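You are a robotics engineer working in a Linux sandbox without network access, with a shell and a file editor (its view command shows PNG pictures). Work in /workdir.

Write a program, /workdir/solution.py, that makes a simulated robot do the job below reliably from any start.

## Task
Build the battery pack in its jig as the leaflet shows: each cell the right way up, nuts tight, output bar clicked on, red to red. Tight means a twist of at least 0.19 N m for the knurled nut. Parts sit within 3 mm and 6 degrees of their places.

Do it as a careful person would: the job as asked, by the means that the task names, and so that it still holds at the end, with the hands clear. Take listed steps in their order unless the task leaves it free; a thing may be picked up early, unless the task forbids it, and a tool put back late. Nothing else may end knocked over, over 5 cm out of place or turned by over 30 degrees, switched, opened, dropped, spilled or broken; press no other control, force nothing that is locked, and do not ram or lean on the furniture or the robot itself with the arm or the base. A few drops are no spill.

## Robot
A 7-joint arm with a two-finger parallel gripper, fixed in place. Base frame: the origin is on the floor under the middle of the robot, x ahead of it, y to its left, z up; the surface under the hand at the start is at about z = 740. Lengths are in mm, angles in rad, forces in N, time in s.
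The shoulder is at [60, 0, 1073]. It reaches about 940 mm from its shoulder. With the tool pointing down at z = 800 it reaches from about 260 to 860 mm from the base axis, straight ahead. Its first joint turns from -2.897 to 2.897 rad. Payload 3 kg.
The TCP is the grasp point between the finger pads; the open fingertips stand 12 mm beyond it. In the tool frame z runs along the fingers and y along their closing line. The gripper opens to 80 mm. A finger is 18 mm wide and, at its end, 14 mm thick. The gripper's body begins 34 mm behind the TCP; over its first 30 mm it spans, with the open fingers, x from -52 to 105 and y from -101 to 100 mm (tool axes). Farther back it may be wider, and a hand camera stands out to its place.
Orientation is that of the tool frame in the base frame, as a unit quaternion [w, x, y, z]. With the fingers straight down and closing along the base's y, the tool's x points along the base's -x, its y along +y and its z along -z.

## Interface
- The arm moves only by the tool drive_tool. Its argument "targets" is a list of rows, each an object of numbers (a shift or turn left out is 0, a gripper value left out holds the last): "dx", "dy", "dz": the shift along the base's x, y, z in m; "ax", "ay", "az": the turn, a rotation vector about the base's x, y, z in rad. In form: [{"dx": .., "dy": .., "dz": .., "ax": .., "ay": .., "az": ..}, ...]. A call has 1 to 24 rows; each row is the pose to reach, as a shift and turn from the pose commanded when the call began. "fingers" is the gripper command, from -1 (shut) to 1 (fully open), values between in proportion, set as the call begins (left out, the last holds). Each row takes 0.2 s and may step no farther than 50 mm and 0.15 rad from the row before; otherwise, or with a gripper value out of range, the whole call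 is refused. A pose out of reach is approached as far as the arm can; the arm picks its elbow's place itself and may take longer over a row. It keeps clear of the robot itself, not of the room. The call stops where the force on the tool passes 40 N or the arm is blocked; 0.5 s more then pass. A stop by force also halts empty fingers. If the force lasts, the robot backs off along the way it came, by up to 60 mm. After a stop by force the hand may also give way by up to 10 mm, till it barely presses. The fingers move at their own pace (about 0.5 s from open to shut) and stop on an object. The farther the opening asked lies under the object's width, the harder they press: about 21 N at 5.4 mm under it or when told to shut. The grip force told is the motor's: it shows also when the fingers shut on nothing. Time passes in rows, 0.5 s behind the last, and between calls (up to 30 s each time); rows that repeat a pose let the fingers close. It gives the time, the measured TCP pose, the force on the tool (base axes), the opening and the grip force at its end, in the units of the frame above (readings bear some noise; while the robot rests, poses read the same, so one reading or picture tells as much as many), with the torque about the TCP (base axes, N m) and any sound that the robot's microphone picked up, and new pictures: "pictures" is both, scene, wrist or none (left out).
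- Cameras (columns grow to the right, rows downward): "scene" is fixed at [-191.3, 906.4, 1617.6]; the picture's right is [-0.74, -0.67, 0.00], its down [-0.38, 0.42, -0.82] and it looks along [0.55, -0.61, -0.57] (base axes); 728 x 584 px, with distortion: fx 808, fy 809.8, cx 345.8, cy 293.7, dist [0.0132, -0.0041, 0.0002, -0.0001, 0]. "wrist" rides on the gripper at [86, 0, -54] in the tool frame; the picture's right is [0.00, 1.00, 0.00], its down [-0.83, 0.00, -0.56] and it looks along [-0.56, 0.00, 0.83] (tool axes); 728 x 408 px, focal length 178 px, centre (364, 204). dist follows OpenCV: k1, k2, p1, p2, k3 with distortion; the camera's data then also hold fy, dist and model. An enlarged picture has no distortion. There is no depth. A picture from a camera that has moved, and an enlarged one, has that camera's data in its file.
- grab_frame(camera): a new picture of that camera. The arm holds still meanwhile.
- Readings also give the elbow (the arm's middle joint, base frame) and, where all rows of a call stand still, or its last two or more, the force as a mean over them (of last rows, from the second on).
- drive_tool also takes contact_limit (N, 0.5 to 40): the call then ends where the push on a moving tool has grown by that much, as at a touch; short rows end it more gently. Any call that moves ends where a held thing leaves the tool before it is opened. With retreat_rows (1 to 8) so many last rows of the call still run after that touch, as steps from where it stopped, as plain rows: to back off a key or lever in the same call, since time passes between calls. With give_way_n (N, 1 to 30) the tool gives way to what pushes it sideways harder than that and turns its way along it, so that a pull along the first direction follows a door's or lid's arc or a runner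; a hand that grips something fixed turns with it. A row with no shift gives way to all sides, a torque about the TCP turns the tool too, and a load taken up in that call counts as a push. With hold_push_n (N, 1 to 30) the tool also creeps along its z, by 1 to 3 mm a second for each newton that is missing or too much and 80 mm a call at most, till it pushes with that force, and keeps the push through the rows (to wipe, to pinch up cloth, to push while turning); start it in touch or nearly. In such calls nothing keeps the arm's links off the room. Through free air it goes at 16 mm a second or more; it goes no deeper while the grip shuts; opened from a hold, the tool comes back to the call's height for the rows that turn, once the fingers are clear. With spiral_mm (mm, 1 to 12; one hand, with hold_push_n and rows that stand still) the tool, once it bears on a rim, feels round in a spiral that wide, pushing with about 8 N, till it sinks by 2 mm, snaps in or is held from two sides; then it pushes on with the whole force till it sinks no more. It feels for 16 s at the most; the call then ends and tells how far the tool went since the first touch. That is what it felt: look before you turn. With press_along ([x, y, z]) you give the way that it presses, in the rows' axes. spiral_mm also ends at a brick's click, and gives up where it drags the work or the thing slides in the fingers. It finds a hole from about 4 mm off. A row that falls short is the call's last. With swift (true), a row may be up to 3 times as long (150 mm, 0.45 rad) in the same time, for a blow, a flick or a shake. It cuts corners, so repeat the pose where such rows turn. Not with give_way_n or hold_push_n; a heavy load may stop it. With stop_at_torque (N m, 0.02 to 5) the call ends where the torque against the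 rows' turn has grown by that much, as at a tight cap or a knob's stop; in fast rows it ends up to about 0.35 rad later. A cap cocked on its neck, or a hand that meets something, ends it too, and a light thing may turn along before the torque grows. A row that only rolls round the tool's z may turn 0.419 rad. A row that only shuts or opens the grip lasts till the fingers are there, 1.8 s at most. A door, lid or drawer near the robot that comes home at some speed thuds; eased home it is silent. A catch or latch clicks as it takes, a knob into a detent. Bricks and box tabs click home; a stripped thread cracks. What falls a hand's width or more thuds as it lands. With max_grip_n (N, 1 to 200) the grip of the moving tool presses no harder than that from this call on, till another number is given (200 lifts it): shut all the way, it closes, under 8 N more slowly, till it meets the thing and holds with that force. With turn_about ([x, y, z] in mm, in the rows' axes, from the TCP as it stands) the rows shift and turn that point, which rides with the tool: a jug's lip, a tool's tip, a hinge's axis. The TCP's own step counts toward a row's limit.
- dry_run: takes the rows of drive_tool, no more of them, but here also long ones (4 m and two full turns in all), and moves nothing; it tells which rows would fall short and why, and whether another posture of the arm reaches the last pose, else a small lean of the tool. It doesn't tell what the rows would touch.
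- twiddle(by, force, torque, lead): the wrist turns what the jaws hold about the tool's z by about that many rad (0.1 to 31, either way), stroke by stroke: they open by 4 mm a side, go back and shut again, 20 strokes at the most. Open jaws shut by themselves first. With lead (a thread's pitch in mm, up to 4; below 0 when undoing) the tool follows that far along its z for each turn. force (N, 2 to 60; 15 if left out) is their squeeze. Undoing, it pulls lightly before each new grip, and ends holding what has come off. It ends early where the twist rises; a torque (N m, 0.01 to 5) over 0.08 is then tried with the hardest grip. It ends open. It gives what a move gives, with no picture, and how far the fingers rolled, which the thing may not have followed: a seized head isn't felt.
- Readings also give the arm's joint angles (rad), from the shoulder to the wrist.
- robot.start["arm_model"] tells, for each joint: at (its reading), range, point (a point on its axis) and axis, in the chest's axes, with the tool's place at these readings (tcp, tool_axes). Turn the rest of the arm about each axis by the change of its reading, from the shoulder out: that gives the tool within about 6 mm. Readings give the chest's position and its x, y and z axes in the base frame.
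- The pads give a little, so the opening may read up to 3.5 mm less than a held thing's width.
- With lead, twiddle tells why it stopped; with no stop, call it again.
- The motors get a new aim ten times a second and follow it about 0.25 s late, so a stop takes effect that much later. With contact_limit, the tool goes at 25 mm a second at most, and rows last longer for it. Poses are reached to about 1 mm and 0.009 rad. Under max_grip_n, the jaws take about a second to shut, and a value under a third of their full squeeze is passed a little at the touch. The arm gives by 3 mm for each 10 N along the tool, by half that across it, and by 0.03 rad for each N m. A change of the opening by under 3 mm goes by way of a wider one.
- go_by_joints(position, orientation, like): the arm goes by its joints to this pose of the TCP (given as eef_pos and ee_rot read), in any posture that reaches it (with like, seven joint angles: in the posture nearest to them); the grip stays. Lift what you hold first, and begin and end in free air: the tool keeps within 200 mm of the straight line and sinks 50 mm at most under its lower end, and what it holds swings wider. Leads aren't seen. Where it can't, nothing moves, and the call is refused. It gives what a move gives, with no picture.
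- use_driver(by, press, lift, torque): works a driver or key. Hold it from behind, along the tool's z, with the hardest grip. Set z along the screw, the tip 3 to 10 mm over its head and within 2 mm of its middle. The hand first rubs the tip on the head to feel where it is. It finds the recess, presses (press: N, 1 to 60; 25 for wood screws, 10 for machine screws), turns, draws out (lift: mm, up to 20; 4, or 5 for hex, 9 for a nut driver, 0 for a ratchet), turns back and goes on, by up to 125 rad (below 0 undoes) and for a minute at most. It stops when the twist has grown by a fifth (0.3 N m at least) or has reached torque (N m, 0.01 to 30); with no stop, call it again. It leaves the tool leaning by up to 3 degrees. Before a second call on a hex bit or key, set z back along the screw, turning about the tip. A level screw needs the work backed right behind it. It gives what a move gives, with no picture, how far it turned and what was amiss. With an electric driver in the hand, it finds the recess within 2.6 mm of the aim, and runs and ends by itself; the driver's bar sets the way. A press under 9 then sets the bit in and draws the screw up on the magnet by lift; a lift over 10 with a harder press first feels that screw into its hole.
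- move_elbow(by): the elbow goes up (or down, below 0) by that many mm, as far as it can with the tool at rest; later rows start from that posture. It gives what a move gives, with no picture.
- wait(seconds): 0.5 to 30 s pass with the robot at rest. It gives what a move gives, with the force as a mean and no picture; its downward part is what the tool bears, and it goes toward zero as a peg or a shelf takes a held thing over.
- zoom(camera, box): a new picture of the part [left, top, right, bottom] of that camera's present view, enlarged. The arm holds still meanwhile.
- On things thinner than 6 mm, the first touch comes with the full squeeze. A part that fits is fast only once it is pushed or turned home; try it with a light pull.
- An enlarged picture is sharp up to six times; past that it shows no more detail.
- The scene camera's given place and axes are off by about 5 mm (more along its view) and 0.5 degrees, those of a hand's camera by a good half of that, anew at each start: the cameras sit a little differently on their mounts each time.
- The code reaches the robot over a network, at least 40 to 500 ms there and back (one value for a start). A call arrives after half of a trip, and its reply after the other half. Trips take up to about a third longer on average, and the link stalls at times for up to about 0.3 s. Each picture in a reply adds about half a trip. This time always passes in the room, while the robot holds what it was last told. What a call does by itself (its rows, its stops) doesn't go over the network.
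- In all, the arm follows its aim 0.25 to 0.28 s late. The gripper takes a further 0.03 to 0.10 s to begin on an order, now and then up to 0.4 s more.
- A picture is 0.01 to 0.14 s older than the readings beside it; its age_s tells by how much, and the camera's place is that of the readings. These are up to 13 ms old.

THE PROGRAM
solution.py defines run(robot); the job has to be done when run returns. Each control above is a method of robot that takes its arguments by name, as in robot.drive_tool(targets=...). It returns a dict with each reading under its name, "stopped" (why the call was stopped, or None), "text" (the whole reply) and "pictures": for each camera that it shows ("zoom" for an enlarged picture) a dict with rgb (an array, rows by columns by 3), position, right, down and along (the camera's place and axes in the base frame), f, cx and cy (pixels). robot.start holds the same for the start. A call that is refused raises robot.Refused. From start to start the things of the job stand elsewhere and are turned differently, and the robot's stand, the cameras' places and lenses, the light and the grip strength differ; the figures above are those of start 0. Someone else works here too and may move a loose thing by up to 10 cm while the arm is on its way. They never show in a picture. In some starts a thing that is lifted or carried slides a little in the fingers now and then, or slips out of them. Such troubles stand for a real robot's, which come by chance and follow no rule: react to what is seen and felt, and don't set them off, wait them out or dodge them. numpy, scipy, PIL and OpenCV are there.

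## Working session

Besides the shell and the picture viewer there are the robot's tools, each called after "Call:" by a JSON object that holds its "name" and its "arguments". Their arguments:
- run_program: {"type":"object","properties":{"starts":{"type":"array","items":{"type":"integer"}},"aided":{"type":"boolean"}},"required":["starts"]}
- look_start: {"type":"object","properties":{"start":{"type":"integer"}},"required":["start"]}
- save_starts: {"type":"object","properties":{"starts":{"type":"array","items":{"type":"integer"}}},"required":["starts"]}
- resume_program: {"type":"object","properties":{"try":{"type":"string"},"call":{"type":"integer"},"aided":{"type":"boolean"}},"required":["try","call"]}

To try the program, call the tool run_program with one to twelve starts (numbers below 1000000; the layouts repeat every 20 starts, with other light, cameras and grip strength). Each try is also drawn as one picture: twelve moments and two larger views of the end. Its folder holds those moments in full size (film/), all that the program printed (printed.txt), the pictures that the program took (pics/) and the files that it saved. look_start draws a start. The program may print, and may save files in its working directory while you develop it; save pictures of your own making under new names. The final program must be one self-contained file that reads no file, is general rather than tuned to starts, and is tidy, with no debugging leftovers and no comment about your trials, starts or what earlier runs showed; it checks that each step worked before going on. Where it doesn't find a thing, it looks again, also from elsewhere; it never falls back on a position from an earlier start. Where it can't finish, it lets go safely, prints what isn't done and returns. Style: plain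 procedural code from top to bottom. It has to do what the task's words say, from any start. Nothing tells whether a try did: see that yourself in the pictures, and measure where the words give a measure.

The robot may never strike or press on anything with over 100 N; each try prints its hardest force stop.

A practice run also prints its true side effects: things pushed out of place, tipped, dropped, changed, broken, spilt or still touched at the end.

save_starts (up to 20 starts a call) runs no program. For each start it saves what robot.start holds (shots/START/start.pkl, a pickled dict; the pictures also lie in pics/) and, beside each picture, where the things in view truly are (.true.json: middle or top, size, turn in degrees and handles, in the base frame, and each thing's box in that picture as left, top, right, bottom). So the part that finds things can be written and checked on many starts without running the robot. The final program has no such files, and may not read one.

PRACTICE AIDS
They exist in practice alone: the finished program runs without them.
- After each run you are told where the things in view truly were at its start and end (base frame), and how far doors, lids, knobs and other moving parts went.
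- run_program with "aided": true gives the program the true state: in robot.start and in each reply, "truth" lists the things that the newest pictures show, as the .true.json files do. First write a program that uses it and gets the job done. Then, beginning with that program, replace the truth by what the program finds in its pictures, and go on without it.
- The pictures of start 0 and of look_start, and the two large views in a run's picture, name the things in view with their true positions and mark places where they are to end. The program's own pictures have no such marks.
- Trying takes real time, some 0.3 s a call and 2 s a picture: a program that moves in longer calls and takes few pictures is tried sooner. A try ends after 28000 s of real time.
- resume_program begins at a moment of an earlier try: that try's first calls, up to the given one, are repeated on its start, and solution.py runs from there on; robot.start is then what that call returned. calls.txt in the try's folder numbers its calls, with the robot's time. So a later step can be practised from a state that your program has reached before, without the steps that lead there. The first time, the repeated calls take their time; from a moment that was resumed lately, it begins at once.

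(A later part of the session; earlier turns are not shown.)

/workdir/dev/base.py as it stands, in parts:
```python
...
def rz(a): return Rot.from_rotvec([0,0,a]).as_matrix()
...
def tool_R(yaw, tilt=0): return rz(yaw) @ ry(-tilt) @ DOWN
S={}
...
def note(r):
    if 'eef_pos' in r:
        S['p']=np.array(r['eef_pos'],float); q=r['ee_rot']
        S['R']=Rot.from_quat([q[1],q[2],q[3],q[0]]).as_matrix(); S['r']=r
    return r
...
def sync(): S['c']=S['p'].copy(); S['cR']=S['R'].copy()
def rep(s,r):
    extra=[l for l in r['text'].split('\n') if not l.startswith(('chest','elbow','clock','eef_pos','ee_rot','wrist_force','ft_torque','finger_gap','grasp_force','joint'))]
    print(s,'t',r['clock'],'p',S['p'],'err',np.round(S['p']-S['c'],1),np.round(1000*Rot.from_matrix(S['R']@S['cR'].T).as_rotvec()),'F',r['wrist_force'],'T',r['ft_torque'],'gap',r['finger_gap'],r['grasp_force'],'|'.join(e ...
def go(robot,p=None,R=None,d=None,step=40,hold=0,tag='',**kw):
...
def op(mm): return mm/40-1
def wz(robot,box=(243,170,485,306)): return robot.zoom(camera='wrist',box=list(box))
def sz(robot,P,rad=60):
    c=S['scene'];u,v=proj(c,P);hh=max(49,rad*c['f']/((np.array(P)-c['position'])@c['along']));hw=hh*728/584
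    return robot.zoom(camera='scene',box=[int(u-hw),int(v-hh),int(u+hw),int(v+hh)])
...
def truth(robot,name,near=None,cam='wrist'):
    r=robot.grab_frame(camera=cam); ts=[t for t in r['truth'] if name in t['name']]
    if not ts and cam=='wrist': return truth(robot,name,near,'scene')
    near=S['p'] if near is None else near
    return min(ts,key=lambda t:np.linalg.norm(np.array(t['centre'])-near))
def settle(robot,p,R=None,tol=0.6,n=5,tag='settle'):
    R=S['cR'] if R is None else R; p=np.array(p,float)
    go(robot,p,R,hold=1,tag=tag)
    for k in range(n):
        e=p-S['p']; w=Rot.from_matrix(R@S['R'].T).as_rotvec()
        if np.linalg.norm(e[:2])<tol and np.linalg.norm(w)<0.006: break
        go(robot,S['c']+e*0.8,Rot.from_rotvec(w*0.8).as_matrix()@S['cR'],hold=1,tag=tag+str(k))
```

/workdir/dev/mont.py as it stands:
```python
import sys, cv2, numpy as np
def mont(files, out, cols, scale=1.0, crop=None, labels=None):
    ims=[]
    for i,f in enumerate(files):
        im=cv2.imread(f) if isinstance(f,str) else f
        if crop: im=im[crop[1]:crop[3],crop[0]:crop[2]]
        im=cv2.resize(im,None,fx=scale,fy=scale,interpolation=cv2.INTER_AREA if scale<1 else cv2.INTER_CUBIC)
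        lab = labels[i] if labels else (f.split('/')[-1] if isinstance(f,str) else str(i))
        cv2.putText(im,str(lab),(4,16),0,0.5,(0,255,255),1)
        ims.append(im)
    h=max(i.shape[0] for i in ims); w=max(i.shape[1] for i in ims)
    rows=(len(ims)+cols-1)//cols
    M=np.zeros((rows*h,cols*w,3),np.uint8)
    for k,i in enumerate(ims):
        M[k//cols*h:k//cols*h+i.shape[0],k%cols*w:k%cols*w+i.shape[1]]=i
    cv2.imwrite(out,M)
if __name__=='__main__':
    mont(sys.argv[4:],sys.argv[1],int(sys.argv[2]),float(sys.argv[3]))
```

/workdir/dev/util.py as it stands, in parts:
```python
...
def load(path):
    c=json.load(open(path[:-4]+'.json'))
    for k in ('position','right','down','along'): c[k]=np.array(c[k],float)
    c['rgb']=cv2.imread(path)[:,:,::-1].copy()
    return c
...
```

View /workdir/dev/m1.png

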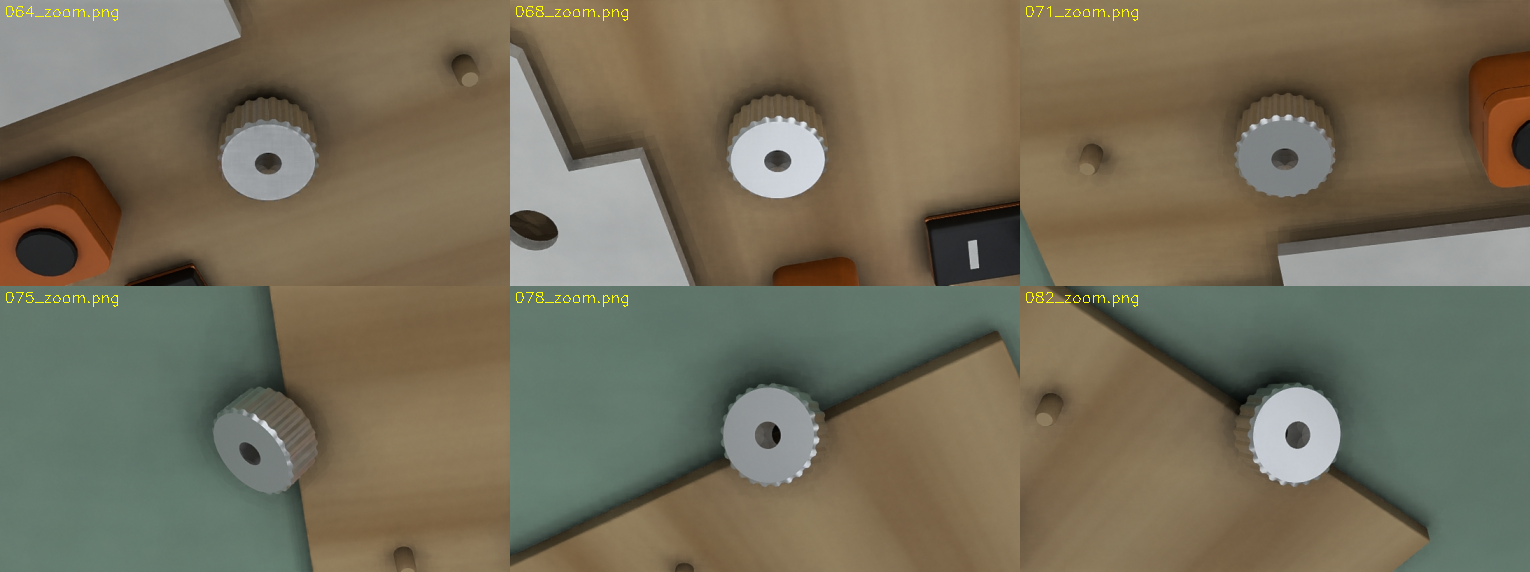

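```bash
cd /workdir; cat dev/base.py > solution.py; cat >> solution.py <<'E'
def run(robot):
    note(robot.start); sync(); S['scene']=robot.grab_frame(camera='scene')['pictures']['scene']
    go(robot,d=[0,0,70])
    c=np.array([629,-308,751.])
    R=tool_R(np.radians(-81),np.radians(-38)); ax=-R[:,2]
    go(robot,[c[0],c[1],900],tool_R(np.radians(-81)),fingers=op(42))
    go(robot,c+ax*100,R)
    settle(robot,c+ax*33,R,tol=0.7); wz(robot)
    go(robot,d=-ax*24,contact_limit=5,tag='down')
    go(robot,fingers=-1,tag='shut'); wz(robot); sz(robot,c,40)
    go(robot,[c[0],c[1],900],R,tag='lift')
    R=tool_R(0)
    P=np.array([620.2,120.2+82,0])
    go(robot,P+[0,0,900],R)
    settle(robot,P+[0,0,872],R)
    t=truth(robot,'nut'); print(t, S['p']); wz(robot); sz(robot,P+[0,0,850],40)
    off=np.array(t['centre'])-S['p']; off[2]=0
    settle(robot,P+[0,0,866]-off,R,tol=0.4)
    go(robot,d=[0,0,-20],contact_limit=4,step=2,tag='insert')
    t=truth(robot,'nut'); print(t, S['p']); sz(robot,P+[0,0,850],40); wz(robot)
    for k in range(4):
        r=note(robot.twiddle(by=31,force=15,torque=0.3,lead=1.0)); rep('twiddle',r)
        t=truth(robot,'nut'); print(t, S['p'])
        sync()
        if r['stopped']: break
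    go(robot,d=[0,0,40]); sz(robot,[620,120,830],90)
    P=np.array([620.2,120.2-82,0])
    go(robot,P+[0,0,890],R)
    settle(robot,P+[0,0,865],R,tol=0.4)
    go(robot,d=[0,0,-17],contact_limit=4,step=3,tag='down')
    for k in range(4):
        r=note(robot.twiddle(by=31,force=15,torque=0.3,lead=1.0)); rep('twiddle',r)
        t=truth(robot,'nut'); print(t, S['p'])
        sync()
        if r['stopped']: break
    go(robot,d=[0,0,50]); sz(robot,[620,120,830],90)
    R=tool_R(np.radians(-81+180)); c=np.array([650,-114,767.])
    go(robot,[c[0],c[1],900],R,fingers=op(42))
    settle(robot,c+[0,0,30],R,tol=0.7)
    go(robot,d=[0,0,-32],contact_limit=5,tag='down')
    go(robot,fingers=-1,tag='shut')
    go(robot,[c[0],c[1],900],R,tag='lift')
    R=tool_R(np.pi/2); P=np.array([620.2,120.2,0])
    go(robot,P+[0,0,900],R)
    settle(robot,P+[0,0,880],R)
    t=truth(robot,'output'); print(t, S['p']); wz(robot,(121,68,607,340)); sz(robot,P+[0,0,850],80)
    off=np.array(t['centre'])-S['p']; off[2]=0
    settle(robot,P+[0,0,872]-off,R,tol=0.4)
    go(robot,d=[0,0,-30],contact_limit=4,step=2,tag='insert')
    t=truth(robot,'output'); print(t, S['p']); sz(robot,P+[0,0,850],80)
    for F in (8,12,16,20,25,30):
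        go(robot,d=[0,0,-15],contact_limit=F,step=1,tag='push%d'%F)
        t=truth(robot,'output'); print(t, S['p'])
    sz(robot,P+[0,0,850],80)
    go(robot,d=[0,0,3],step=1,hold=2,contact_limit=5,tag='pull')
    t=truth(robot,'output'); print(t, S['p'])
    go(robot,fingers=op(42)); go(robot,d=[0,0,70]); sz(robot,P+[0,0,850],80); wz(robot,(121,68,607,340))
E
```

```text
(no output)
```

Call:
{"name": "resume_program", "arguments": {"try": "011_start0", "call": 276, "aided": true}}

```text
start 0: the program ran to its end; ended at 869 s after 91 calls; force stops 0; side effects: none; picture: runs/012_start0/film.png
truly, at the start (base frame, mm): lithium cell middle [608.0, 538.0, 775.0], turned 73.0 degrees; lithium cell middle [549.0, 345.0, 780.0], turned -89.0 degrees; lithium cell middle [492.0, 392.0, 780.0], turned -89.0 degrees; lithium cell middle [547.0, 439.0, 780.0], turned -89.0 degrees; lithium cell middle [493.0, 298.0, 780.0], turned -89.0 degrees; lithium cell middle [548.0, 392.0, 780.0], turned -89.0 degrees; lithium cell middle [493.0, 345.0, 780.0], turned -89.0 degrees; lithium cell middle [549.0, 298.0, 780.0], turned -89.0 degrees; upper holder middle [734.0, 342.0, 749.0], turned -79.0 degrees; red bus bar middle [465.0, -223.0, 753.0], turned -58.0 degrees; blue bus bar middle [460.0, -35.0, 753.0], turned -131.0 degrees; black bus bar middle [592.0, -176.0, 759.0], turned -81.0 degrees; pack lid middle [727.0, -155.0, 756.0], turned -81.0 degrees; knurled nut middle [666.0, -215.0, 753.0], turned -81.0 degrees; knurled nut middle [629.0, -308.0, 751.0], turned 20.0 degrees; output bar middle [650.0, -114.0, 760.0], turned -81.0 degrees
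truly, at the end (base frame, mm): lithium cell middle [641.0, 161.0, 785.0], turned 74.0 degrees; lithium cell middle [599.0, 161.0, 785.0], turned -90.0 degrees; lithium cell middle [599.0, 134.0, 785.0], turned -89.0 degrees; lithium cell middle [599.0, 106.0, 785.0], turned -89.0 degrees; lithium cell middle [599.0, 79.0, 785.0], turned -90.0 degrees; upper holder middle [620.0, 120.0, 815.0], turned -90.0 degrees; pack lid middle [620.0, 120.0, 829.0], turned -90.0 degrees; knurled nut middle [620.0, 38.0, 839.0], turned -124.0 degrees; knurled nut middle [620.0, 202.0, 839.0], turned -58.0 degrees; output bar middle [620.0, 120.0, 847.0], turned -90.0 degrees; cell holder middle [620.0, 120.0, 796.0], turned -90.0 degrees; cell stand middle [520.0, 368.0, 749.0], turned -89.0 degrees; pack board middle [659.0, -171.0, 747.0], turned -81.0 degrees; leaflet middle [950.0, 144.0, 873.0], turned -92.0 degrees
, 0.01] gap 25.8 21.0 stopped in row 5: the force on the tool changed by as much as was asked; the commanded pose now lies on the row's line, as far along as the tool got
{'name': 'output bar', 'centre': [620.0, 120.0, 847.0], 'size': [108.0, 26.0, 29.0], 'yaw': -90.0, 'tilt': 0, 'foot_top_z': [832.0, 862.0]} [620.2 117.6 851.4]
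push16 t 853.1 p [620.1 117.6 851.3] err [-0.1  0.  14.9] [-0. -6.  0.] F [-0.4, -0.3, 1.6] T [-0.02, 0.05, 0.0] gap 25.8 20.5 stopped in row 9: the force on the tool changed by as much as was asked; the commanded pose now lies on the row's line, as far along as the tool got
{'name': 'output bar', 'centre': [620.0, 120.0, 847.0], 'size': [108.0, 26.0, 29.0], 'yaw': -90.0, 'tilt': 0, 'foot_top_z': [832.0, 862.0]} [620.1 117.6 851.3]
push20 t 856.2 p [620.  117.7 851.3] err [-0.1  0.1 15. ] [0. 0. 0.] F [-0.5, -0.9, 1.0] T [0.0, 0.04, -0.01] gap 25.8 20.9 stopped in row 11: the force on the tool changed by as much as was asked; the commanded pose now lies on the row's line, as far along as the tool got
{'name': 'output bar', 'centre': [620.0, 120.0, 847.0], 'size': [108.0, 26.0, 29.0], 'yaw': -90.0, 'tilt': 0, 'foot_top_z': [832.0, 861.0]} [620.  117.7 851.3]
push25 t 859.6 p [619.9 117.7 851.2] err [-0.1  0.  14.9] [0. 0. 0.] F [0.8, -1.9, 0.8] T [0.0, -0.04, 0.01] gap 25.8 21.1 stopped in row 12: the force on the tool changed by as much as was asked; the commanded pose now lies on the row's line, as far along as the tool got
{'name': 'output bar', 'centre': [620.0, 120.0, 847.0], 'size': [108.0, 26.0, 29.0], 'yaw': -90.0, 'tilt': 0, 'foot_top_z': [832.0, 862.0]} [619.9 117.7 851.2]
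push30 t 863.5 p [620.  118.5 847.9] err [ 0.1  0.8 11.7] [1. 1. 0.] F [-9.7, -4.8, 27.1] T [-0.02, 0.27, 0.03] gap 25.9 21.1 
{'name': 'output bar', 'centre': [620.0, 120.0, 847.0], 'size': [108.0, 26.0, 29.0], 'yaw': -90.0, 'tilt': 0, 'foot_top_z': [832.0, 861.0]} [620.  118.5 847.9]
pull t 865.7 p [620.2 118.5 847.9] err [0.3 0.8 8.7] [1. 1. 0.] F [-6.9, -3.8, 19.4] T [0.04, 0.15, -0.05] gap 25.9 21.1 mean force: [-6.1, -3.87, 19.7]
{'name': 'output bar', 'centre': [620.0, 120.0, 847.0], 'size': [108.0, 26.0, 29.0], 'yaw': -90.0, 'tilt': 0, 'foot_top_z': [832.0, 861.0]} [620.2 118.5 847.9]
 t 867.4 p [620.1 118.6 847.9] err [0.2 0.9 8.7] [1. 1. 0.] F [-0.4, -0.5, -0.1] T [0.0, 0.01, 0.0] gap 41.7 0.1 mean force: [-0.17, -0.14, 0.32]
 t 868.5 p [618.9 116.  906.1] err [-1.  -1.7 -3.1] [1. 1. 0.] F [-0.7, 0.1, -0.7] T [0.04, -0.01, -0.01] gap 41.7 0.1
```

```bash
cd /workdir; grep -E "^(insert|\{|twid|down|shut)" runs/012_start0/printed.txt | cut -c1-260 | sed "s/'size': \[[^]]*\], //" | head -24; python3 dev/mont.py dev/m1.png 4 0.55 $(ls runs/012_start0/pics/*zoom*.png | tail -15)
```

```text
down t 465.4 p [ 629.8 -315.6  758.2] err [-1.8 -1.   0.3] [4. 5. 1.] F [0.4, 0.4, 1.0] T [0.0, 0.01, 0.04] gap 41.9 0.1 
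shut t 466.9 p [ 629.8 -315.9  758.1] err [-1.8 -1.3  0.2] [4. 2. 0.] F [-0.5, -0.8, 0.4] T [0.0, -0.01, 0.0] gap 23.6 20.9 mean force: [-0.21, -0.23, 0.58]
{'name': 'knurled nut', 'centre': [618.0, 202.0, 862.0], 'yaw': 104.0, 'tilt': 1, 'foot_top_z': [854.0, 870.0]} [619.8 202.  872.8]
insert t 482.3 p [621.7 202.5 861.5] err [ 0.  -0.4 15.5] [ 4.  2. -0.] F [0.1, 0.0, 0.0] T [-0.03, -0.01, 0.03] gap 23.6 21.0 stopped in row 5: the force on the tool changed by as much as was asked; the commanded pose now lies on the row's line, as far along 
{'name': 'knurled nut', 'centre': [620.0, 202.0, 851.0], 'yaw': 104.0, 'tilt': 1, 'foot_top_z': [843.0, 859.0]} [621.7 202.5 861.5]
twiddle t 543.5 p [619.7 201.2 860.7] err [-2.  -1.3 -0.8] [   -6.     8. -1933.] F [-0.1, 0.2, 0.1] T [0.03, 0.04, 0.04] gap 37.7 0.0 mean force: [-0.11, 0.07, 0.04]|fingers rolled: 17.628|strokes: 7
{'name': 'knurled nut', 'centre': [620.0, 202.0, 843.0], 'yaw': 175.0, 'tilt': 0, 'foot_top_z': [835.0, 850.0]} [619.7 201.2 860.7]
twiddle t 612.4 p [621.  201.5 857.3] err [ 1.3  0.3 -3.4] [ 10.  -0. -10.] F [-0.9, 0.6, 0.2] T [0.0, 0.03, -0.03] gap 37.7 0.1 mean force: [0.1, 0.0, -0.01]|fingers rolled: 18.85|strokes: 7
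{'name': 'knurled nut', 'centre': [621.0, 202.0, 840.0], 'yaw': 174.0, 'tilt': 0, 'foot_top_z': [832.0, 847.0]} [621.  201.5 857.3]
twiddle t 675.5 p [620.7 201.7 855.5] err [-0.3  0.2 -1.8] [  5.   3. -10.] F [0.9, -0.5, -0.4] T [-0.05, 0.01, -0.02] gap 37.1 0.0 mean force: [-0.17, -0.2, -0.07]|fingers rolled: 15.708|strokes: 6
{'name': 'knurled nut', 'centre': [621.0, 202.0, 839.0], 'yaw': -55.0, 'tilt': 0, 'foot_top_z': [832.0, 847.0]} [620.7 201.7 855.5]
twiddle t 738.2 p [621.  202.7 854.7] err [ 0.3  1.  -0.8] [3. 2. 6.] F [-0.5, 0.1, 0.3] T [0.0, 0.01, 0.01] gap 38.3 0.1 mean force: [0.0, -0.2, -0.04]|fingers rolled: 15.708|strokes: 6
{'name': 'knurled nut', 'centre': [621.0, 202.0, 839.0], 'yaw': -58.0, 'tilt': 0, 'foot_top_z': [832.0, 847.0]} [621.  202.7 854.7]
down t 751.6 p [619.2  37.5 846.9] err [-0.1 -0.6 -0.5] [-1. -6.  0.] F [0.3, -0.6, 0.3] T [0.01, 0.01, 0.01] gap 38.3 0.0 
twiddle t 816.8 p [619.2  38.4 847.2] err [-0.1  0.3 -0.2] [   -3.    -8. -1405.] F [0.0, 0.2, -0.4] T [-0.03, -0.05, 0.0] gap 38.5 0.1 mean force: [-0.08, 0.01, -0.09]|fingers rolled: 13.265|strokes: 7|stopped: it turns too hard, or the strokes slip, at about
{'name': 'knurled nut', 'centre': [619.0, 38.0, 839.0], 'yaw': -125.0, 'tilt': 0, 'foot_top_z': [832.0, 847.0]} [619.2  38.4 847.2]
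down t 828.1 p [ 650.7 -115.7  765.3] err [ 0.3 -0.7  1.8] [-3.  2. -5.] F [0.1, -0.3, 0.5] T [-0.02, 0.01, 0.0] gap 41.9 0.0 
shut t 829.2 p [ 650.6 -115.6  765.1] err [ 0.2 -0.6  1.6] [-3.  2. -5.] F [0.4, 0.1, -0.4] T [0.02, 0.01, -0.03] gap 25.8 21.3 mean force: [-0.08, -0.13, -0.05]
{'name': 'output bar', 'centre': [620.0, 122.0, 875.0], 'yaw': -90.0, 'tilt': 0, 'foot_top_z': [861.0, 890.0]} [620.1 119.8 879.5]
insert t 846.1 p [620.1 117.5 851.4] err [-0.2 -0.9  8.4] [-1.  8. -2.] F [-2.4, -1.0, -0.5] T [-0.08, 0.09, -0.02] gap 25.8 21.0 heard: snap|stopped in row 12: the force on the tool changed by as much as was asked; the commanded pose now lies on the row's lin
{'name': 'output bar', 'centre': [620.0, 120.0, 847.0], 'yaw': -90.0, 'tilt': 0, 'foot_top_z': [832.0, 862.0]} [620.1 117.5 851.4]
{'name': 'output bar', 'centre': [620.0, 120.0, 847.0], 'yaw': -90.0, 'tilt': 0, 'foot_top_z': [832.0, 862.0]} [620.2 117.6 851.4]
{'name': 'output bar', 'centre': [620.0, 120.0, 847.0], 'yaw': -90.0, 'tilt': 0, 'foot_top_z': [832.0, 862.0]} [620.2 117.6 851.4]
{'name': 'output bar', 'centre': [620.0, 120.0, 847.0], 'yaw': -90.0, 'tilt': 0, 'foot_top_z': [832.0, 862.0]} [620.1 117.6 851.3]
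```

View /workdir/dev/m1.png

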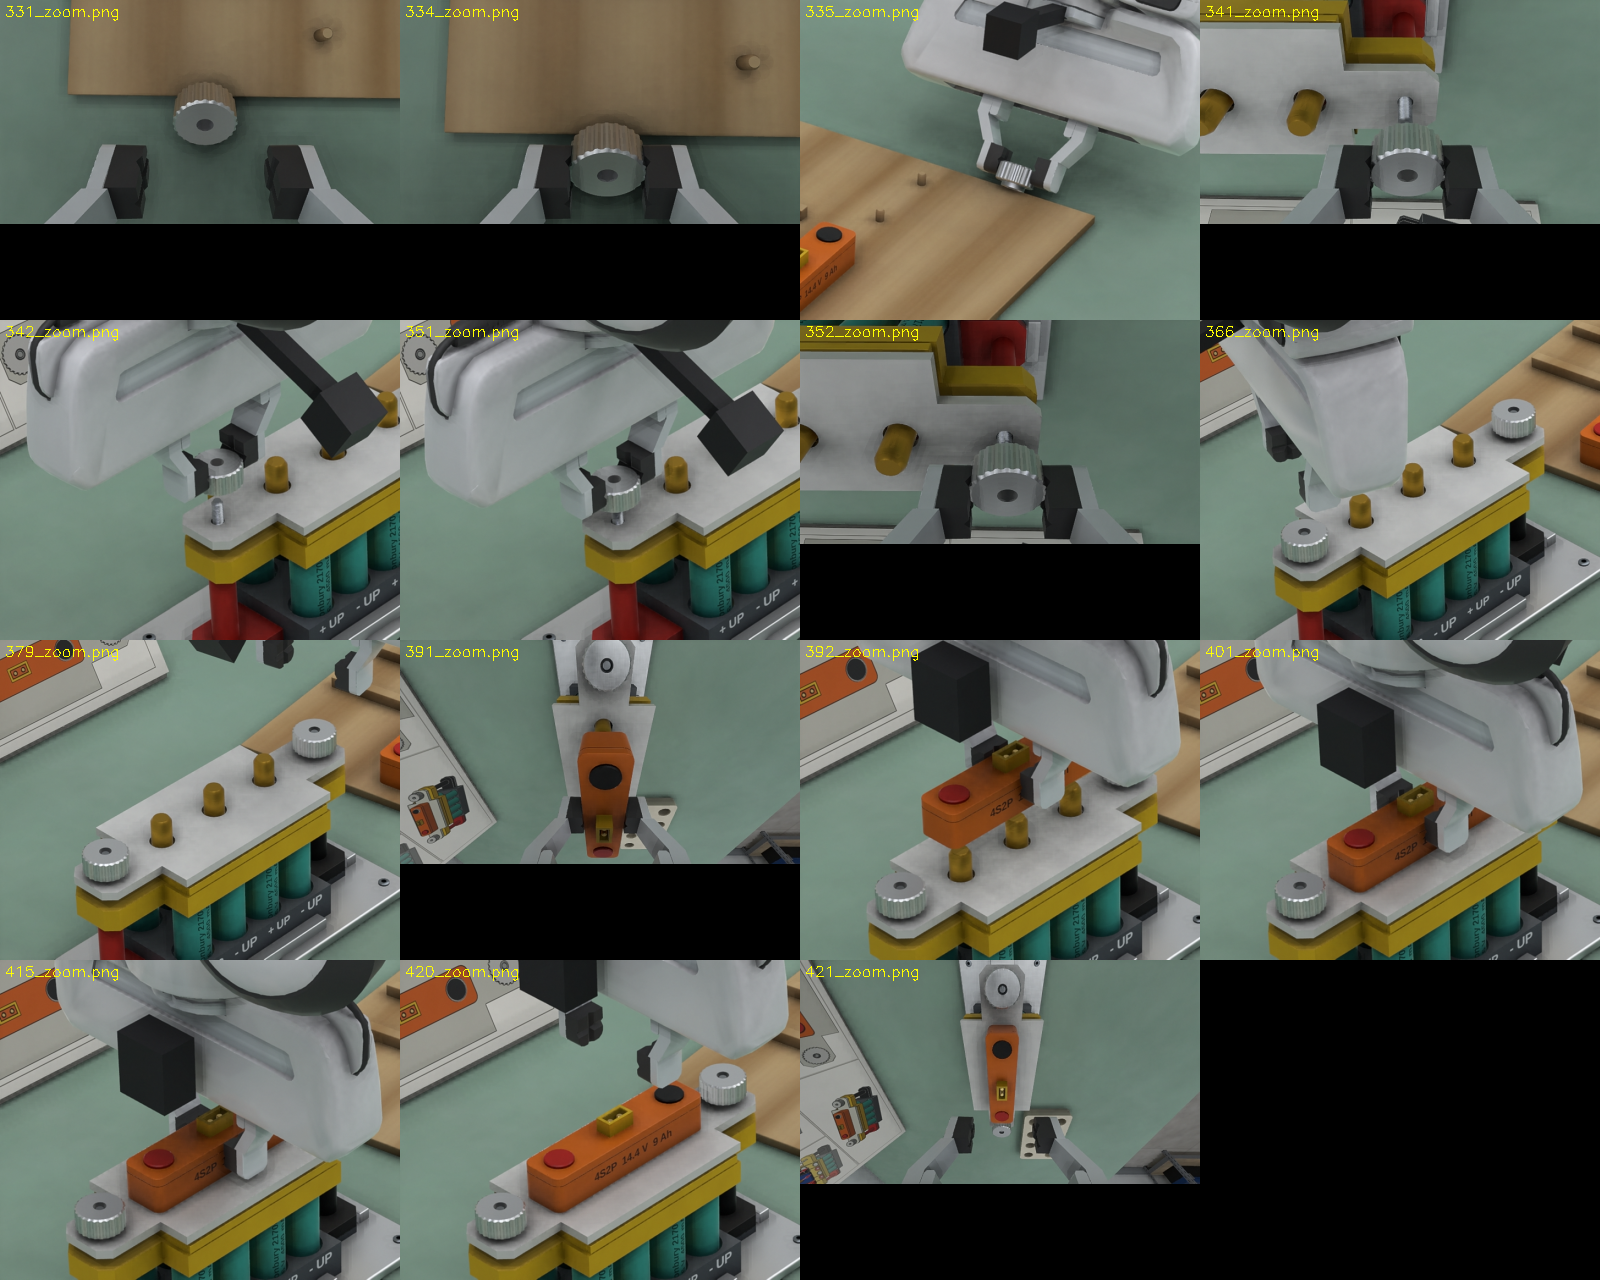

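```bash
cd /workdir; grep -E "^(twid)" runs/012_start0/printed.txt | cut -c100-500 | tail -1; grep -n twiddle runs/012_start0/calls.txt; grep -A3 -B3 "^32[0-9] " runs/012_start0/calls.txt | tr '\n' ';'
cat dev/base.py > solution.py; cat >> solution.py <<'E'
def run(robot):
    note(robot.start); sync(); S['scene']=robot.grab_frame(camera='scene')['pictures']['scene']
    R=tool_R(0)
    go(robot,d=[0,0,40])
    for y in (-82,82):
        P=np.array([620.2,120.2+y,0])
        go(robot,P+[0,0,890],R,fingers=op(34))
        settle(robot,P+[0,0,865],R,tol=0.4)
        go(robot,d=[0,0,-18],contact_limit=4,step=3,tag='down')
        go(robot,fingers=-1,hold=2,tag='shut')
        t=truth(robot,'nut'); print(t['yaw'], t['centre'])
        for k in range(12):
            go(robot,R=rz(-0.05)@S['cR'],hold=4,tag='turn')
            t=truth(robot,'nut'); print(t['yaw'], t['centre'])
        go(robot,fingers=op(34),tag='open')
        sync()
        go(robot,d=[0,0,40])
E
```

```text
] T [-0.03, -0.05, 0.0] gap 38.5 0.1 mean force: [-0.08, 0.01, -0.09]|fingers rolled: 13.265|strokes: 7|stopped: it turns too hard, or the strokes slip, at about 0.26 N m
273:273 385.1 s twiddle
276:276 454.5 s twiddle
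305:305 543.5 s twiddle
307:307 612.4 s twiddle
309:309 675.5 s twiddle
311:311 738.2 s twiddle
323:323 816.8 s twiddle
317 745.4 s drive_tool;318 746.5 s drive_tool;319 747.6 s drive_tool;320 748.6 s drive_tool;321 749.7 s drive_tool;322 751.6 s drive_tool;323 816.8 s twiddle;324 817.0 s grab_frame;325 818.1 s drive_tool;326 818.3 s zoom;327 823.7 s drive_tool;328 825.1 s drive_tool;329 826.2 s drive_tool;330 828.1 s drive_tool;331 829.2 s drive_tool;332 830.7 s drive_tool;
```

Call:
{"name": "resume_program", "arguments": {"try": "012_start0", "call": 323, "aided": true}}

```text
start 0: the program ran to its end; ended at 602 s after 74 calls; force stops 0; side effects: none; picture: runs/013_start0/film.png
truly, at the start (base frame, mm): lithium cell middle [608.0, 538.0, 775.0], turned 73.0 degrees; lithium cell middle [549.0, 345.0, 780.0], turned -89.0 degrees; lithium cell middle [492.0, 392.0, 780.0], turned -89.0 degrees; lithium cell middle [547.0, 439.0, 780.0], turned -89.0 degrees; lithium cell middle [493.0, 298.0, 780.0], turned -89.0 degrees; lithium cell middle [548.0, 392.0, 780.0], turned -89.0 degrees; lithium cell middle [493.0, 345.0, 780.0], turned -89.0 degrees; lithium cell middle [549.0, 298.0, 780.0], turned -89.0 degrees; upper holder middle [734.0, 342.0, 749.0], turned -79.0 degrees; red bus bar middle [465.0, -223.0, 753.0], turned -58.0 degrees; blue bus bar middle [460.0, -35.0, 753.0], turned -131.0 degrees; black bus bar middle [592.0, -176.0, 759.0], turned -81.0 degrees; pack lid middle [727.0, -155.0, 756.0], turned -81.0 degrees; knurled nut middle [666.0, -215.0, 753.0], turned -81.0 degrees; knurled nut middle [629.0, -308.0, 751.0], turned 20.0 degrees; output bar middle [650.0, -114.0, 760.0], turned -81.0 degrees
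truly, at the end (base frame, mm): lithium cell middle [641.0, 160.0, 785.0], turned 73.0 degrees; lithium cell middle [599.0, 160.0, 785.0], turned -90.0 degrees; lithium cell middle [599.0, 133.0, 785.0], turned -89.0 degrees; lithium cell middle [599.0, 106.0, 785.0], turned -89.0 degrees; lithium cell middle [599.0, 79.0, 785.0], turned -89.0 degrees; upper holder middle [620.0, 119.0, 815.0], turned -90.0 degrees; red bus bar middle [621.0, 160.0, 833.0], turned -90.0 degrees; blue bus bar middle [621.0, 119.0, 833.0], turned -90.0 degrees; black bus bar middle [619.0, 79.0, 834.0], turned -92.0 degrees; pack lid middle [620.0, 120.0, 830.0], turned -90.0 degrees; knurled nut middle [620.0, 38.0, 839.0], turned -60.0 degrees; knurled nut middle [593.0, 484.0, 747.0], turned -119.0 degrees; output bar middle [650.0, -113.0, 760.0], turned -81.0 degrees; cell holder middle [620.0, 120.0, 796.0], turned -90.0 degrees; pack board middle [659.0, -171.0, 747.0], turned -81.0 degrees; leaflet middle [950.0, 144.0, 873.0], turned -92.0 degrees
965e+02  1.070e+01] [   23.     4. -2260.] F [0.8, 0.3, -0.1] T [-0.01, -0.02, 0.02] gap 11.0 20.8 mean force: [0.95, 0.38, 0.09]
-60.0 [620.0, 38.0, 839.0]
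turn t 582.5 p [620.8  82.5 849.4] err [ 1.000e-01 -5.967e+02  1.070e+01] [   23.     3. -2263.] F [1.0, -0.5, -0.4] T [-0.02, 0.02, 0.08] gap 11.0 20.8 mean force: [0.73, -0.09, 0.06]
-60.0 [620.0, 38.0, 839.0]
turn t 584.4 p [620.6  82.2 849.7] err [-1.00e-01 -5.97e+02  1.10e+01] [ 2.300e+01  2.000e+00 -2.258e+03] F [1.0, 0.9, -0.1] T [-0.01, 0.01, 0.05] gap 11.0 21.1 mean force: [0.71, 1.16, -0.19]
-60.0 [620.0, 38.0, 839.0]
turn t 586.4 p [620.8  82.1 849.6] err [ 1.000e-01 -5.971e+02  1.090e+01] [ 2.300e+01 -1.000e+00 -2.254e+03] F [1.4, 0.3, -0.3] T [-0.01, 0.02, 0.09] gap 11.0 21.3 mean force: [0.77, 0.09, 0.05]
-60.0 [620.0, 38.0, 839.0]
turn t 588.3 p [621.3  81.8 849.5] err [   0.6 -597.4   10.8] [ 2.300e+01  1.000e+00 -2.259e+03] F [-1.0, 2.9, -0.2] T [0.06, 0.05, 0.07] gap 11.0 21.0 mean force: [-0.94, 1.72, -0.21]
-60.0 [620.0, 37.0, 839.0]
turn t 590.2 p [621.3  81.6 849.5] err [   0.6 -597.6   10.8] [   20.    -5. -2260.] F [0.5, 0.1, -0.5] T [0.01, 0.02, 0.05] gap 11.1 21.1 mean force: [-0.14, 0.37, 0.17]
-60.0 [620.0, 38.0, 839.0]
turn t 592.1 p [621.4  81.8 849.4] err [   0.7 -597.4   10.7] [   25.    -3. -2260.] F [0.7, 0.4, -1.3] T [0.01, 0.0, 0.05] gap 11.1 21.0 mean force: [0.5, 0.01, 0.01]
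-60.0 [620.0, 38.0, 839.0]
turn t 594.0 p [621.5  81.7 849.4] err [   0.8 -597.5   10.7] [   22.    -4. -2257.] F [0.4, 0.2, 0.5] T [-0.02, 0.05, 0.03] gap 11.1 20.8 mean force: [0.67, -0.1, 0.02]
-60.0 [620.0, 38.0, 839.0]
turn t 596.0 p [621.5  82.  849.4] err [   0.8 -597.2   10.7] [   22.    -4. -2257.] F [0.8, -1.1, -0.1] T [-0.01, 0.02, 0.02] gap 11.0 20.8 mean force: [1.69, -0.78, 0.47]
-60.0 [620.0, 38.0, 839.0]
turn t 597.9 p [621.6  81.9 849.4] err [   0.9 -597.3   10.7] [   22.   -10. -2258.] F [0.9, -0.3, -0.3] T [-0.02, 0.05, 0.02] gap 11.0 20.9 mean force: [1.0, 0.27, -0.06]
-60.0 [620.0, 38.0, 839.0]
turn t 599.9 p [621.8  81.8 849.4] err [   1.1 -597.4   10.7] [   21.   -11. -2255.] F [1.1, 0.0, 0.2] T [-0.02, 0.05, -0.01] gap 11.1 21.2 mean force: [0.74, -0.69, 0.09]
-60.0 [620.0, 38.0, 839.0]
open t 601.3 p [621.7  81.8 849.4] err [   1.  -597.4   10.7] [   21.   -11. -2255.] F [-0.5, 0.3, -0.3] T [-0.01, 0.02, 0.0] gap 34.1 0.1 mean force: [0.04, -0.23, 0.16]
 t 602.2 p [621.8  82.2 889.5] err [0.1 0.4 0.1] [ 3. -1.  0.] F [0.0, -0.1, -0.5] T [0.01, 0.0, -0.03] gap 34.1 0.1
```

```bash
cd /workdir; grep -A1 -E "^(shut|turn)" runs/013_start0/printed.txt | grep -v '^--' | sed -E 's/ t [0-9.]+ p \[[^]]*\] err \[[^]]*\]//; s/mean force.*//' | paste - - | cut -c1-150
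```

```text
shut [   31.    20. -2648.] F [-0.9, 0.4, -0.6] T [0.01, -0.05, 0.0] gap 23.6 20.8 	-25.0 [621.0, 38.0, 839.0]
turn [   33.    20. -2646.] F [-2.0, 2.3, -0.3] T [-0.04, 0.01, 0.01] gap 23.6 20.9 	-28.0 [621.0, 38.0, 839.0]
turn [   34.    19. -2644.] F [0.2, 3.8, 0.0] T [0.02, -0.02, 0.0] gap 23.6 20.7 	-31.0 [621.0, 38.0, 839.0]
turn [   39.    14. -2648.] F [1.3, 5.3, 0.4] T [0.13, 0.1, 0.02] gap 23.6 21.1 	-34.0 [621.0, 38.0, 839.0]
turn [   40.    18. -2648.] F [0.9, 5.2, -0.2] T [-0.02, -0.01, 0.05] gap 23.6 21.5 	-37.0 [621.0, 38.0, 839.0]
turn [   36.    10. -2651.] F [1.5, 6.7, -0.2] T [0.02, -0.03, 0.01] gap 23.6 21.0 	-40.0 [620.0, 37.0, 839.0]
turn [   40.    16. -2644.] F [0.9, 6.7, -0.8] T [0.07, 0.02, 0.0] gap 23.6 21.1 	-43.0 [621.0, 37.0, 839.0]
turn [   41.     9. -2645.] F [0.1, 4.1, 1.3] T [-0.04, 0.0, 0.02] gap 23.6 21.0 	-46.0 [621.0, 37.0, 839.0]
turn [   35.     9. -2641.] F [-2.0, 5.5, -0.5] T [0.01, 0.02, -0.01] gap 23.6 21.0 	-48.0 [621.0, 37.0, 839.0]
turn [   41.     9. -2642.] F [-2.1, 5.9, 0.9] T [-0.03, 0.02, 0.01] gap 23.6 21.2 	-51.0 [621.0, 37.0, 839.0]
turn [   30.     6. -2641.] F [-3.6, 4.5, 0.8] T [0.02, 0.08, 0.01] gap 23.6 20.7 	-54.0 [621.0, 37.0, 839.0]
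turn [   33.     3. -2648.] F [-4.3, 4.3, -0.3] T [-0.03, 0.03, 0.03] gap 23.6 20.6 	-57.0 [621.0, 37.0, 839.0]
turn [ 3.300e+01 -1.000e+00 -2.647e+03] F [-2.6, 2.7, -0.5] T [-0.02, 0.0, 0.01] gap 23.6 21.2 	-60.0 [621.0, 38.0, 839.0]
shut [   27.     9. -2265.] F [0.6, -0.1, -0.5] T [0.03, 0.02, -0.01] gap 10.6 20.8 	-60.0 [621.0, 38.0, 839.0]
turn [   25.     5. -2259.] F [-1.3, 0.0, 0.8] T [-0.01, 0.0, 0.03] gap 10.6 21.1 	-60.0 [621.0, 38.0, 839.0]
turn [   23.     4. -2260.] F [0.8, 0.3, -0.1] T [-0.01, -0.02, 0.02] gap 11.0 20.8 	-60.0 [620.0, 38.0, 839.0]
turn [   23.     3. -2263.] F [1.0, -0.5, -0.4] T [-0.02, 0.02, 0.08] gap 11.0 20.8 	-60.0 [620.0, 38.0, 839.0]
turn [ 2.300e+01  2.000e+00 -2.258e+03] F [1.0, 0.9, -0.1] T [-0.01, 0.01, 0.05] gap 11.0 21.1 	-60.0 [620.0, 38.0, 839.0]
turn [ 2.300e+01 -1.000e+00 -2.254e+03] F [1.4, 0.3, -0.3] T [-0.01, 0.02, 0.09] gap 11.0 21.3 	-60.0 [620.0, 38.0, 839.0]
turn [ 2.300e+01  1.000e+00 -2.259e+03] F [-1.0, 2.9, -0.2] T [0.06, 0.05, 0.07] gap 11.0 21.0 	-60.0 [620.0, 37.0, 839.0]
turn [   20.    -5. -2260.] F [0.5, 0.1, -0.5] T [0.01, 0.02, 0.05] gap 11.1 21.1 	-60.0 [620.0, 38.0, 839.0]
turn [   25.    -3. -2260.] F [0.7, 0.4, -1.3] T [0.01, 0.0, 0.05] gap 11.1 21.0 	-60.0 [620.0, 38.0, 839.0]
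turn [   22.    -4. -2257.] F [0.4, 0.2, 0.5] T [-0.02, 0.05, 0.03] gap 11.1 20.8 	-60.0 [620.0, 38.0, 839.0]
turn [   22.    -4. -2257.] F [0.8, -1.1, -0.1] T [-0.01, 0.02, 0.02] gap 11.0 20.8 	-60.0 [620.0, 38.0, 839.0]
turn [   22.   -10. -2258.] F [0.9, -0.3, -0.3] T [-0.02, 0.05, 0.02] gap 11.0 20.9 	-60.0 [620.0, 38.0, 839.0]
turn [   21.   -11. -2255.] F [1.1, 0.0, 0.2] T [-0.02, 0.05, -0.01] gap 11.1 21.2 	-60.0 [620.0, 38.0, 839.0]
```

```bash
cd /workdir; head -14 runs/013_start0/printed.txt | cut -c1-420; grep twiddle runs/013_start0/calls.txt; cat runs/013_start0/calls.txt | sed -n '274,306p' | tr '\n' ';'
```

```text
 t 526.6 p [620.3  36.6 899. ] err [ 0.9 -1.  -0.5] [0. 0. 0.] F [0.7, -0.3, 0.0] T [-0.02, 0.0, -0.01] gap 0.0 9.8 
 t 530.5 p [619.   37.4 895. ] err [-1.2 -0.8  5. ] [   21.    14. -1786.] F [-0.4, 0.6, 0.1] T [-0.01, -0.01, 0.03] gap 34.0 0.1 out of reach, approached as far as the arm can: row 11 (row 11: joint 7 at its end (1 is at the shoulder); short by 1.0 mm and 0.175 rad)
settle t 532.3 p [619.8  37.  870.9] err [-0.4 -1.2  5.9] [   21.    14. -1786.] F [0.4, -0.1, -0.5] T [0.03, 0.05, 0.01] gap 34.0 0.1 
settle0 t 533.2 p [619.9  37.  871. ] err [-0.6 -2.2 10.7] [ -35.  -24. 3068.] F [-1.0, -0.3, -0.6] T [0.02, -0.03, -0.01] gap 34.0 0.1 out of reach, approached as far as the arm can: row 1 (row 1: joint 7 at its end (1 is at the shoulder); short by 1.0 mm and 0.122 rad)
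settle1 t 534.0 p [619.9  37.  871. ] err [-0.9 -3.1 15.5] [ -19.  -13. 1639.] F [-0.4, 0.4, 0.5] T [0.0, 0.01, 0.04] gap 34.0 0.0 out of reach, approached as far as the arm can: row 1 (row 1: joint 7 at its end (1 is at the shoulder); short by 1.0 mm and 0.122 rad)
settle2 t 534.9 p [619.9  36.9 871. ] err [-1.1 -4.2 20.3] [ -2.  -2. 210.] F [0.6, -0.3, 0.0] T [0.01, 0.02, -0.01] gap 34.0 0.0 out of reach, approached as far as the arm can: row 1 (row 1: joint 7 at its end (1 is at the shoulder); short by 0.0 mm and 0.122 rad)
settle3 t 535.8 p [619.8  37.  871. ] err [-1.4 -5.1 25.1] [   14.     9. -1219.] F [-0.4, -0.2, 0.1] T [0.02, -0.02, -0.01] gap 34.0 0.0 out of reach, approached as far as the arm can: row 1 (row 1: joint 7 at its end (1 is at the shoulder); short by 1.0 mm and 0.122 rad)
settle4 t 536.7 p [619.8  37.  871. ] err [-1.8 -6.1 29.9] [   31.    20. -2648.] F [0.8, 0.6, 0.6] T [0.01, 0.02, 0.0] gap 34.0 0.0 out of reach, approached as far as the arm can: row 1 (row 1: joint 7 at its end (1 is at the shoulder); short by 1.0 mm and 0.122 rad)
down t 538.5 p [620.9  37.2 851.8] err [-0.7 -5.9 28.7] [   31.    20. -2648.] F [-0.2, -0.7, -0.5] T [0.02, 0.01, 0.0] gap 34.0 0.0 
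shut t 540.0 p [620.6  37.3 851.7] err [-1.  -5.8 28.6] [   31.    20. -2648.] F [-0.9, 0.4, -0.6] T [0.01, -0.05, 0.0] gap 23.6 20.8 mean force: [-1.34, 0.39, 0.19]
-25.0 [621.0, 38.0, 839.0]
turn t 542.0 p [620.7  37.3 851.7] err [-0.9 -5.8 28.6] [   33.    20. -2646.] F [-2.0, 2.3, -0.3] T [-0.04, 0.01, 0.01] gap 23.6 20.9 mean force: [-2.71, 2.3, 0.13]
-28.0 [621.0, 38.0, 839.0]
turn t 544.0 p [620.6  37.3 851.7] err [-1.  -5.8 28.6] [   34.    19. -2644.] F [0.2, 3.8, 0.0] T [0.02, -0.02, 0.0] gap 23.6 20.7 mean force: [0.13, 4.27, -0.23]
273 385.1 s twiddle
276 454.5 s twiddle
305 503.3 s twiddle
307 505.6 s twiddle
309 507.9 s twiddle
311 510.3 s twiddle
323 525.5 s twiddle
274 385.2 s grab_frame;275 385.4 s zoom;276 454.5 s twiddle;277 454.6 s grab_frame;278 455.8 s drive_tool;279 458.3 s drive_tool;280 460.1 s drive_tool;281 461.4 s drive_tool;282 462.5 s drive_tool;283 463.6 s drive_tool;284 463.7 s zoom;285 465.4 s drive_tool;286 467.0 s drive_tool;287 467.1 s zoom;288 467.4 s zoom;289 469.2 s drive_tool;290 472.7 s drive_tool;291 473.8 s drive_tool;292 474.8 s drive_tool;293 475.0 s grab_frame;294 475.3 s zoom;295 475.5 s zoom;296 476.7 s drive_tool;297 477.8 s drive_tool;298 478.8 s drive_tool;299 479.9 s drive_tool;300 480.9 s drive_tool;301 482.4 s drive_tool;302 482.6 s grab_frame;303 482.9 s zoom;304 483.1 s zoom;305 503.3 s twiddle;306 503.3 s grab_frame;
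```

```bash
cd /workdir; python3 - <<'E'
import pickle,json,glob,numpy as np
from scipy.spatial.transform import Rotation as Rot
np.set_printoptions(precision=4,suppress=True,linewidth=200)
for s in (0,1,2,3):
    d=pickle.load(open(f'shots/{s}/start.pkl','rb'));c=d['pictures']['wrist'];q=d['ee_rot']
    R=Rot.from_quat([*q[1:],q[0]]).as_matrix()
    print(q,d['eef_pos'],R.T@(np.array(c['position'])-d['eef_pos']),R.T@np.array(c['along']),c['f'],c['rgb'].shape,d['joint angles'],np.round(d['pictures']['scene']['position']))
print(d['arm_model']); print(list(d.keys()), list(c.keys()))
for s in range(20):
    ts={}
    for f in glob.glob(f'shots/{s}/pics/*.true.json'):
        for t in json.load(open(f))['things']: ts[(t['name'],*t['centre'])]=t
    o=''
    for t in ts.values():
        x,y,z=t['centre'];r=np.hypot(x-60,y);az=np.degrees(np.arctan2(y,x-60))
        if t['name']=='upper holder': o=f'holder r{r:.0f} az{az:.0f} rel{(t["yaw"]-az+90)%180-90:.0f} |'+o
        elif r>775: o+=f' {t["name"][-4:]}{"-" if t["tilt"]>90 else ""}:{r:.0f}'
    print(s,len(ts),o)
E
```

```text
[0.0, 0.0, 1.0, 0.0] [476.1, 52.9, 1027.7] [ 85.6  -0.1 -54.3] [-0.5633 -0.0001  0.8263] 177.8 (408, 728, 3) [0.12, -0.333, 0.005, 2.546, 0.002, 0.929, 0.126] [-191.  906. 1618.]
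[0.0, 0.0, 1.0, 0.0] [348.8, 133.2, 1097.5] [ 86.7  -0.4 -54.1] [-0.5618 -0.0009  0.8273] 177.8 (408, 728, 3) [1.025, -0.873, -0.496, 2.665, -0.387, 1.306, 0.796] [ 415.  -24. 1847.]
[0.0, 0.0, 1.0, 0.0] [455.9, -82.2, 1053.1] [ 86.   -0.2 -54.1] [-0.5633  0.      0.8263] 177.8 (408, 728, 3) [-0.187, -0.417, -0.016, 2.55, -0.009, 1.007, -0.199] [ 390.    2. 1840.]
[0.0, 0.0, 1.0, 0.0] [327.2, 408.8, 1009.4] [ 86.9  -0.1 -54.1] [-0.5622  0.0003  0.827 ] 177.8 (408, 728, 3) [0.991, -0.099, 0.0, 2.354, 0.0, 0.885, 0.991] [ 331.  281. 1860.]
{'at': [0.99187, -0.09931, 0.00035, 2.35532, 0.0, 0.88575, 0.99205], 'range': [[-2.86234, 2.86234], [-1.72788, 1.72788], [-2.86234, 2.86234], [0.10472, 3.03687], [-2.86234, 2.86234], [-0.57596, 3.12414], [-3.64774, 2.07694]], 'point': [[60.0, 0.0, 0.0], [60.0, 0.0, 0.0], [42.9, -26.2, 314.4], [87.8, 42.5, 322.6], [278.9, 335.1, 143.5], [278.9, 335.1, 143.5], [327.1, 408.8, 36.5]], 'axis': [[0.0, 0.0, 1.0], [-0.837, 0.5472, 0.0], [-0.0543, -0.083, 0.9951], [-0.8372, 0.5469, 0.0], [0.4235, 0.6482, -0.6328], [-0.8372, 0.5469, -0.0001], [0.0, -0.0001, -1.0]], 'slides': [False, False, False, False, False, False, False], 'tcp': [327.1, 408.8, -63.5], 'tool_axes': [[-1.0, -0.0001, 0.0], [-0.0001, 1.0, -0.0001], [0.0, -0.0001, -1.0]]}
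['stopped', 'text', 'clock', 'eef_pos', 'ee_rot', 'wrist_force', 'ft_torque', 'finger_gap', 'grasp_force', 'joint angles', 'elbow', 'chest position', 'chest axes', 'pictures', 'arm_model'] ['position', 'right', 'down', 'along', 'f', 'cx', 'cy', 'age_s', 'rgb']
0 16 holder r756 az27 rel74 |
1 16 holder r776 az11 rel65 |  lid:778  nut:822
2 16 holder r861 az26 rel-30 |  nut:801
3 16 holder r879 az49 rel-31 | cell:798 cell:782 cell-:840 cell:842
4 16 holder r742 az20 rel71 |
5 16 holder r775 az30 rel43 |
6 16 holder r654 az18 rel71 |
7 16 holder r836 az29 rel36 |
8 16 holder r794 az22 rel68 |  nut:834
9 16 holder r631 az8 rel68 |
10 16 holder r417 az42 rel45 | cell-:813
11 16 holder r884 az33 rel-41 |
12 16 holder r741 az19 rel79 | cell:844
13 16 holder r833 az42 rel-34 | cell-:778
14 16 holder r700 az23 rel85 |
15 16 holder r826 az35 rel31 |
16 16 holder r705 az23 rel88 |
17 16 holder r745 az18 rel69 | cell:884 cell:863 cell-:802 cell:823
18 16 holder r686 az3 rel79 | cell:777  nut:791
19 16 holder r692 az13 rel73 |
```

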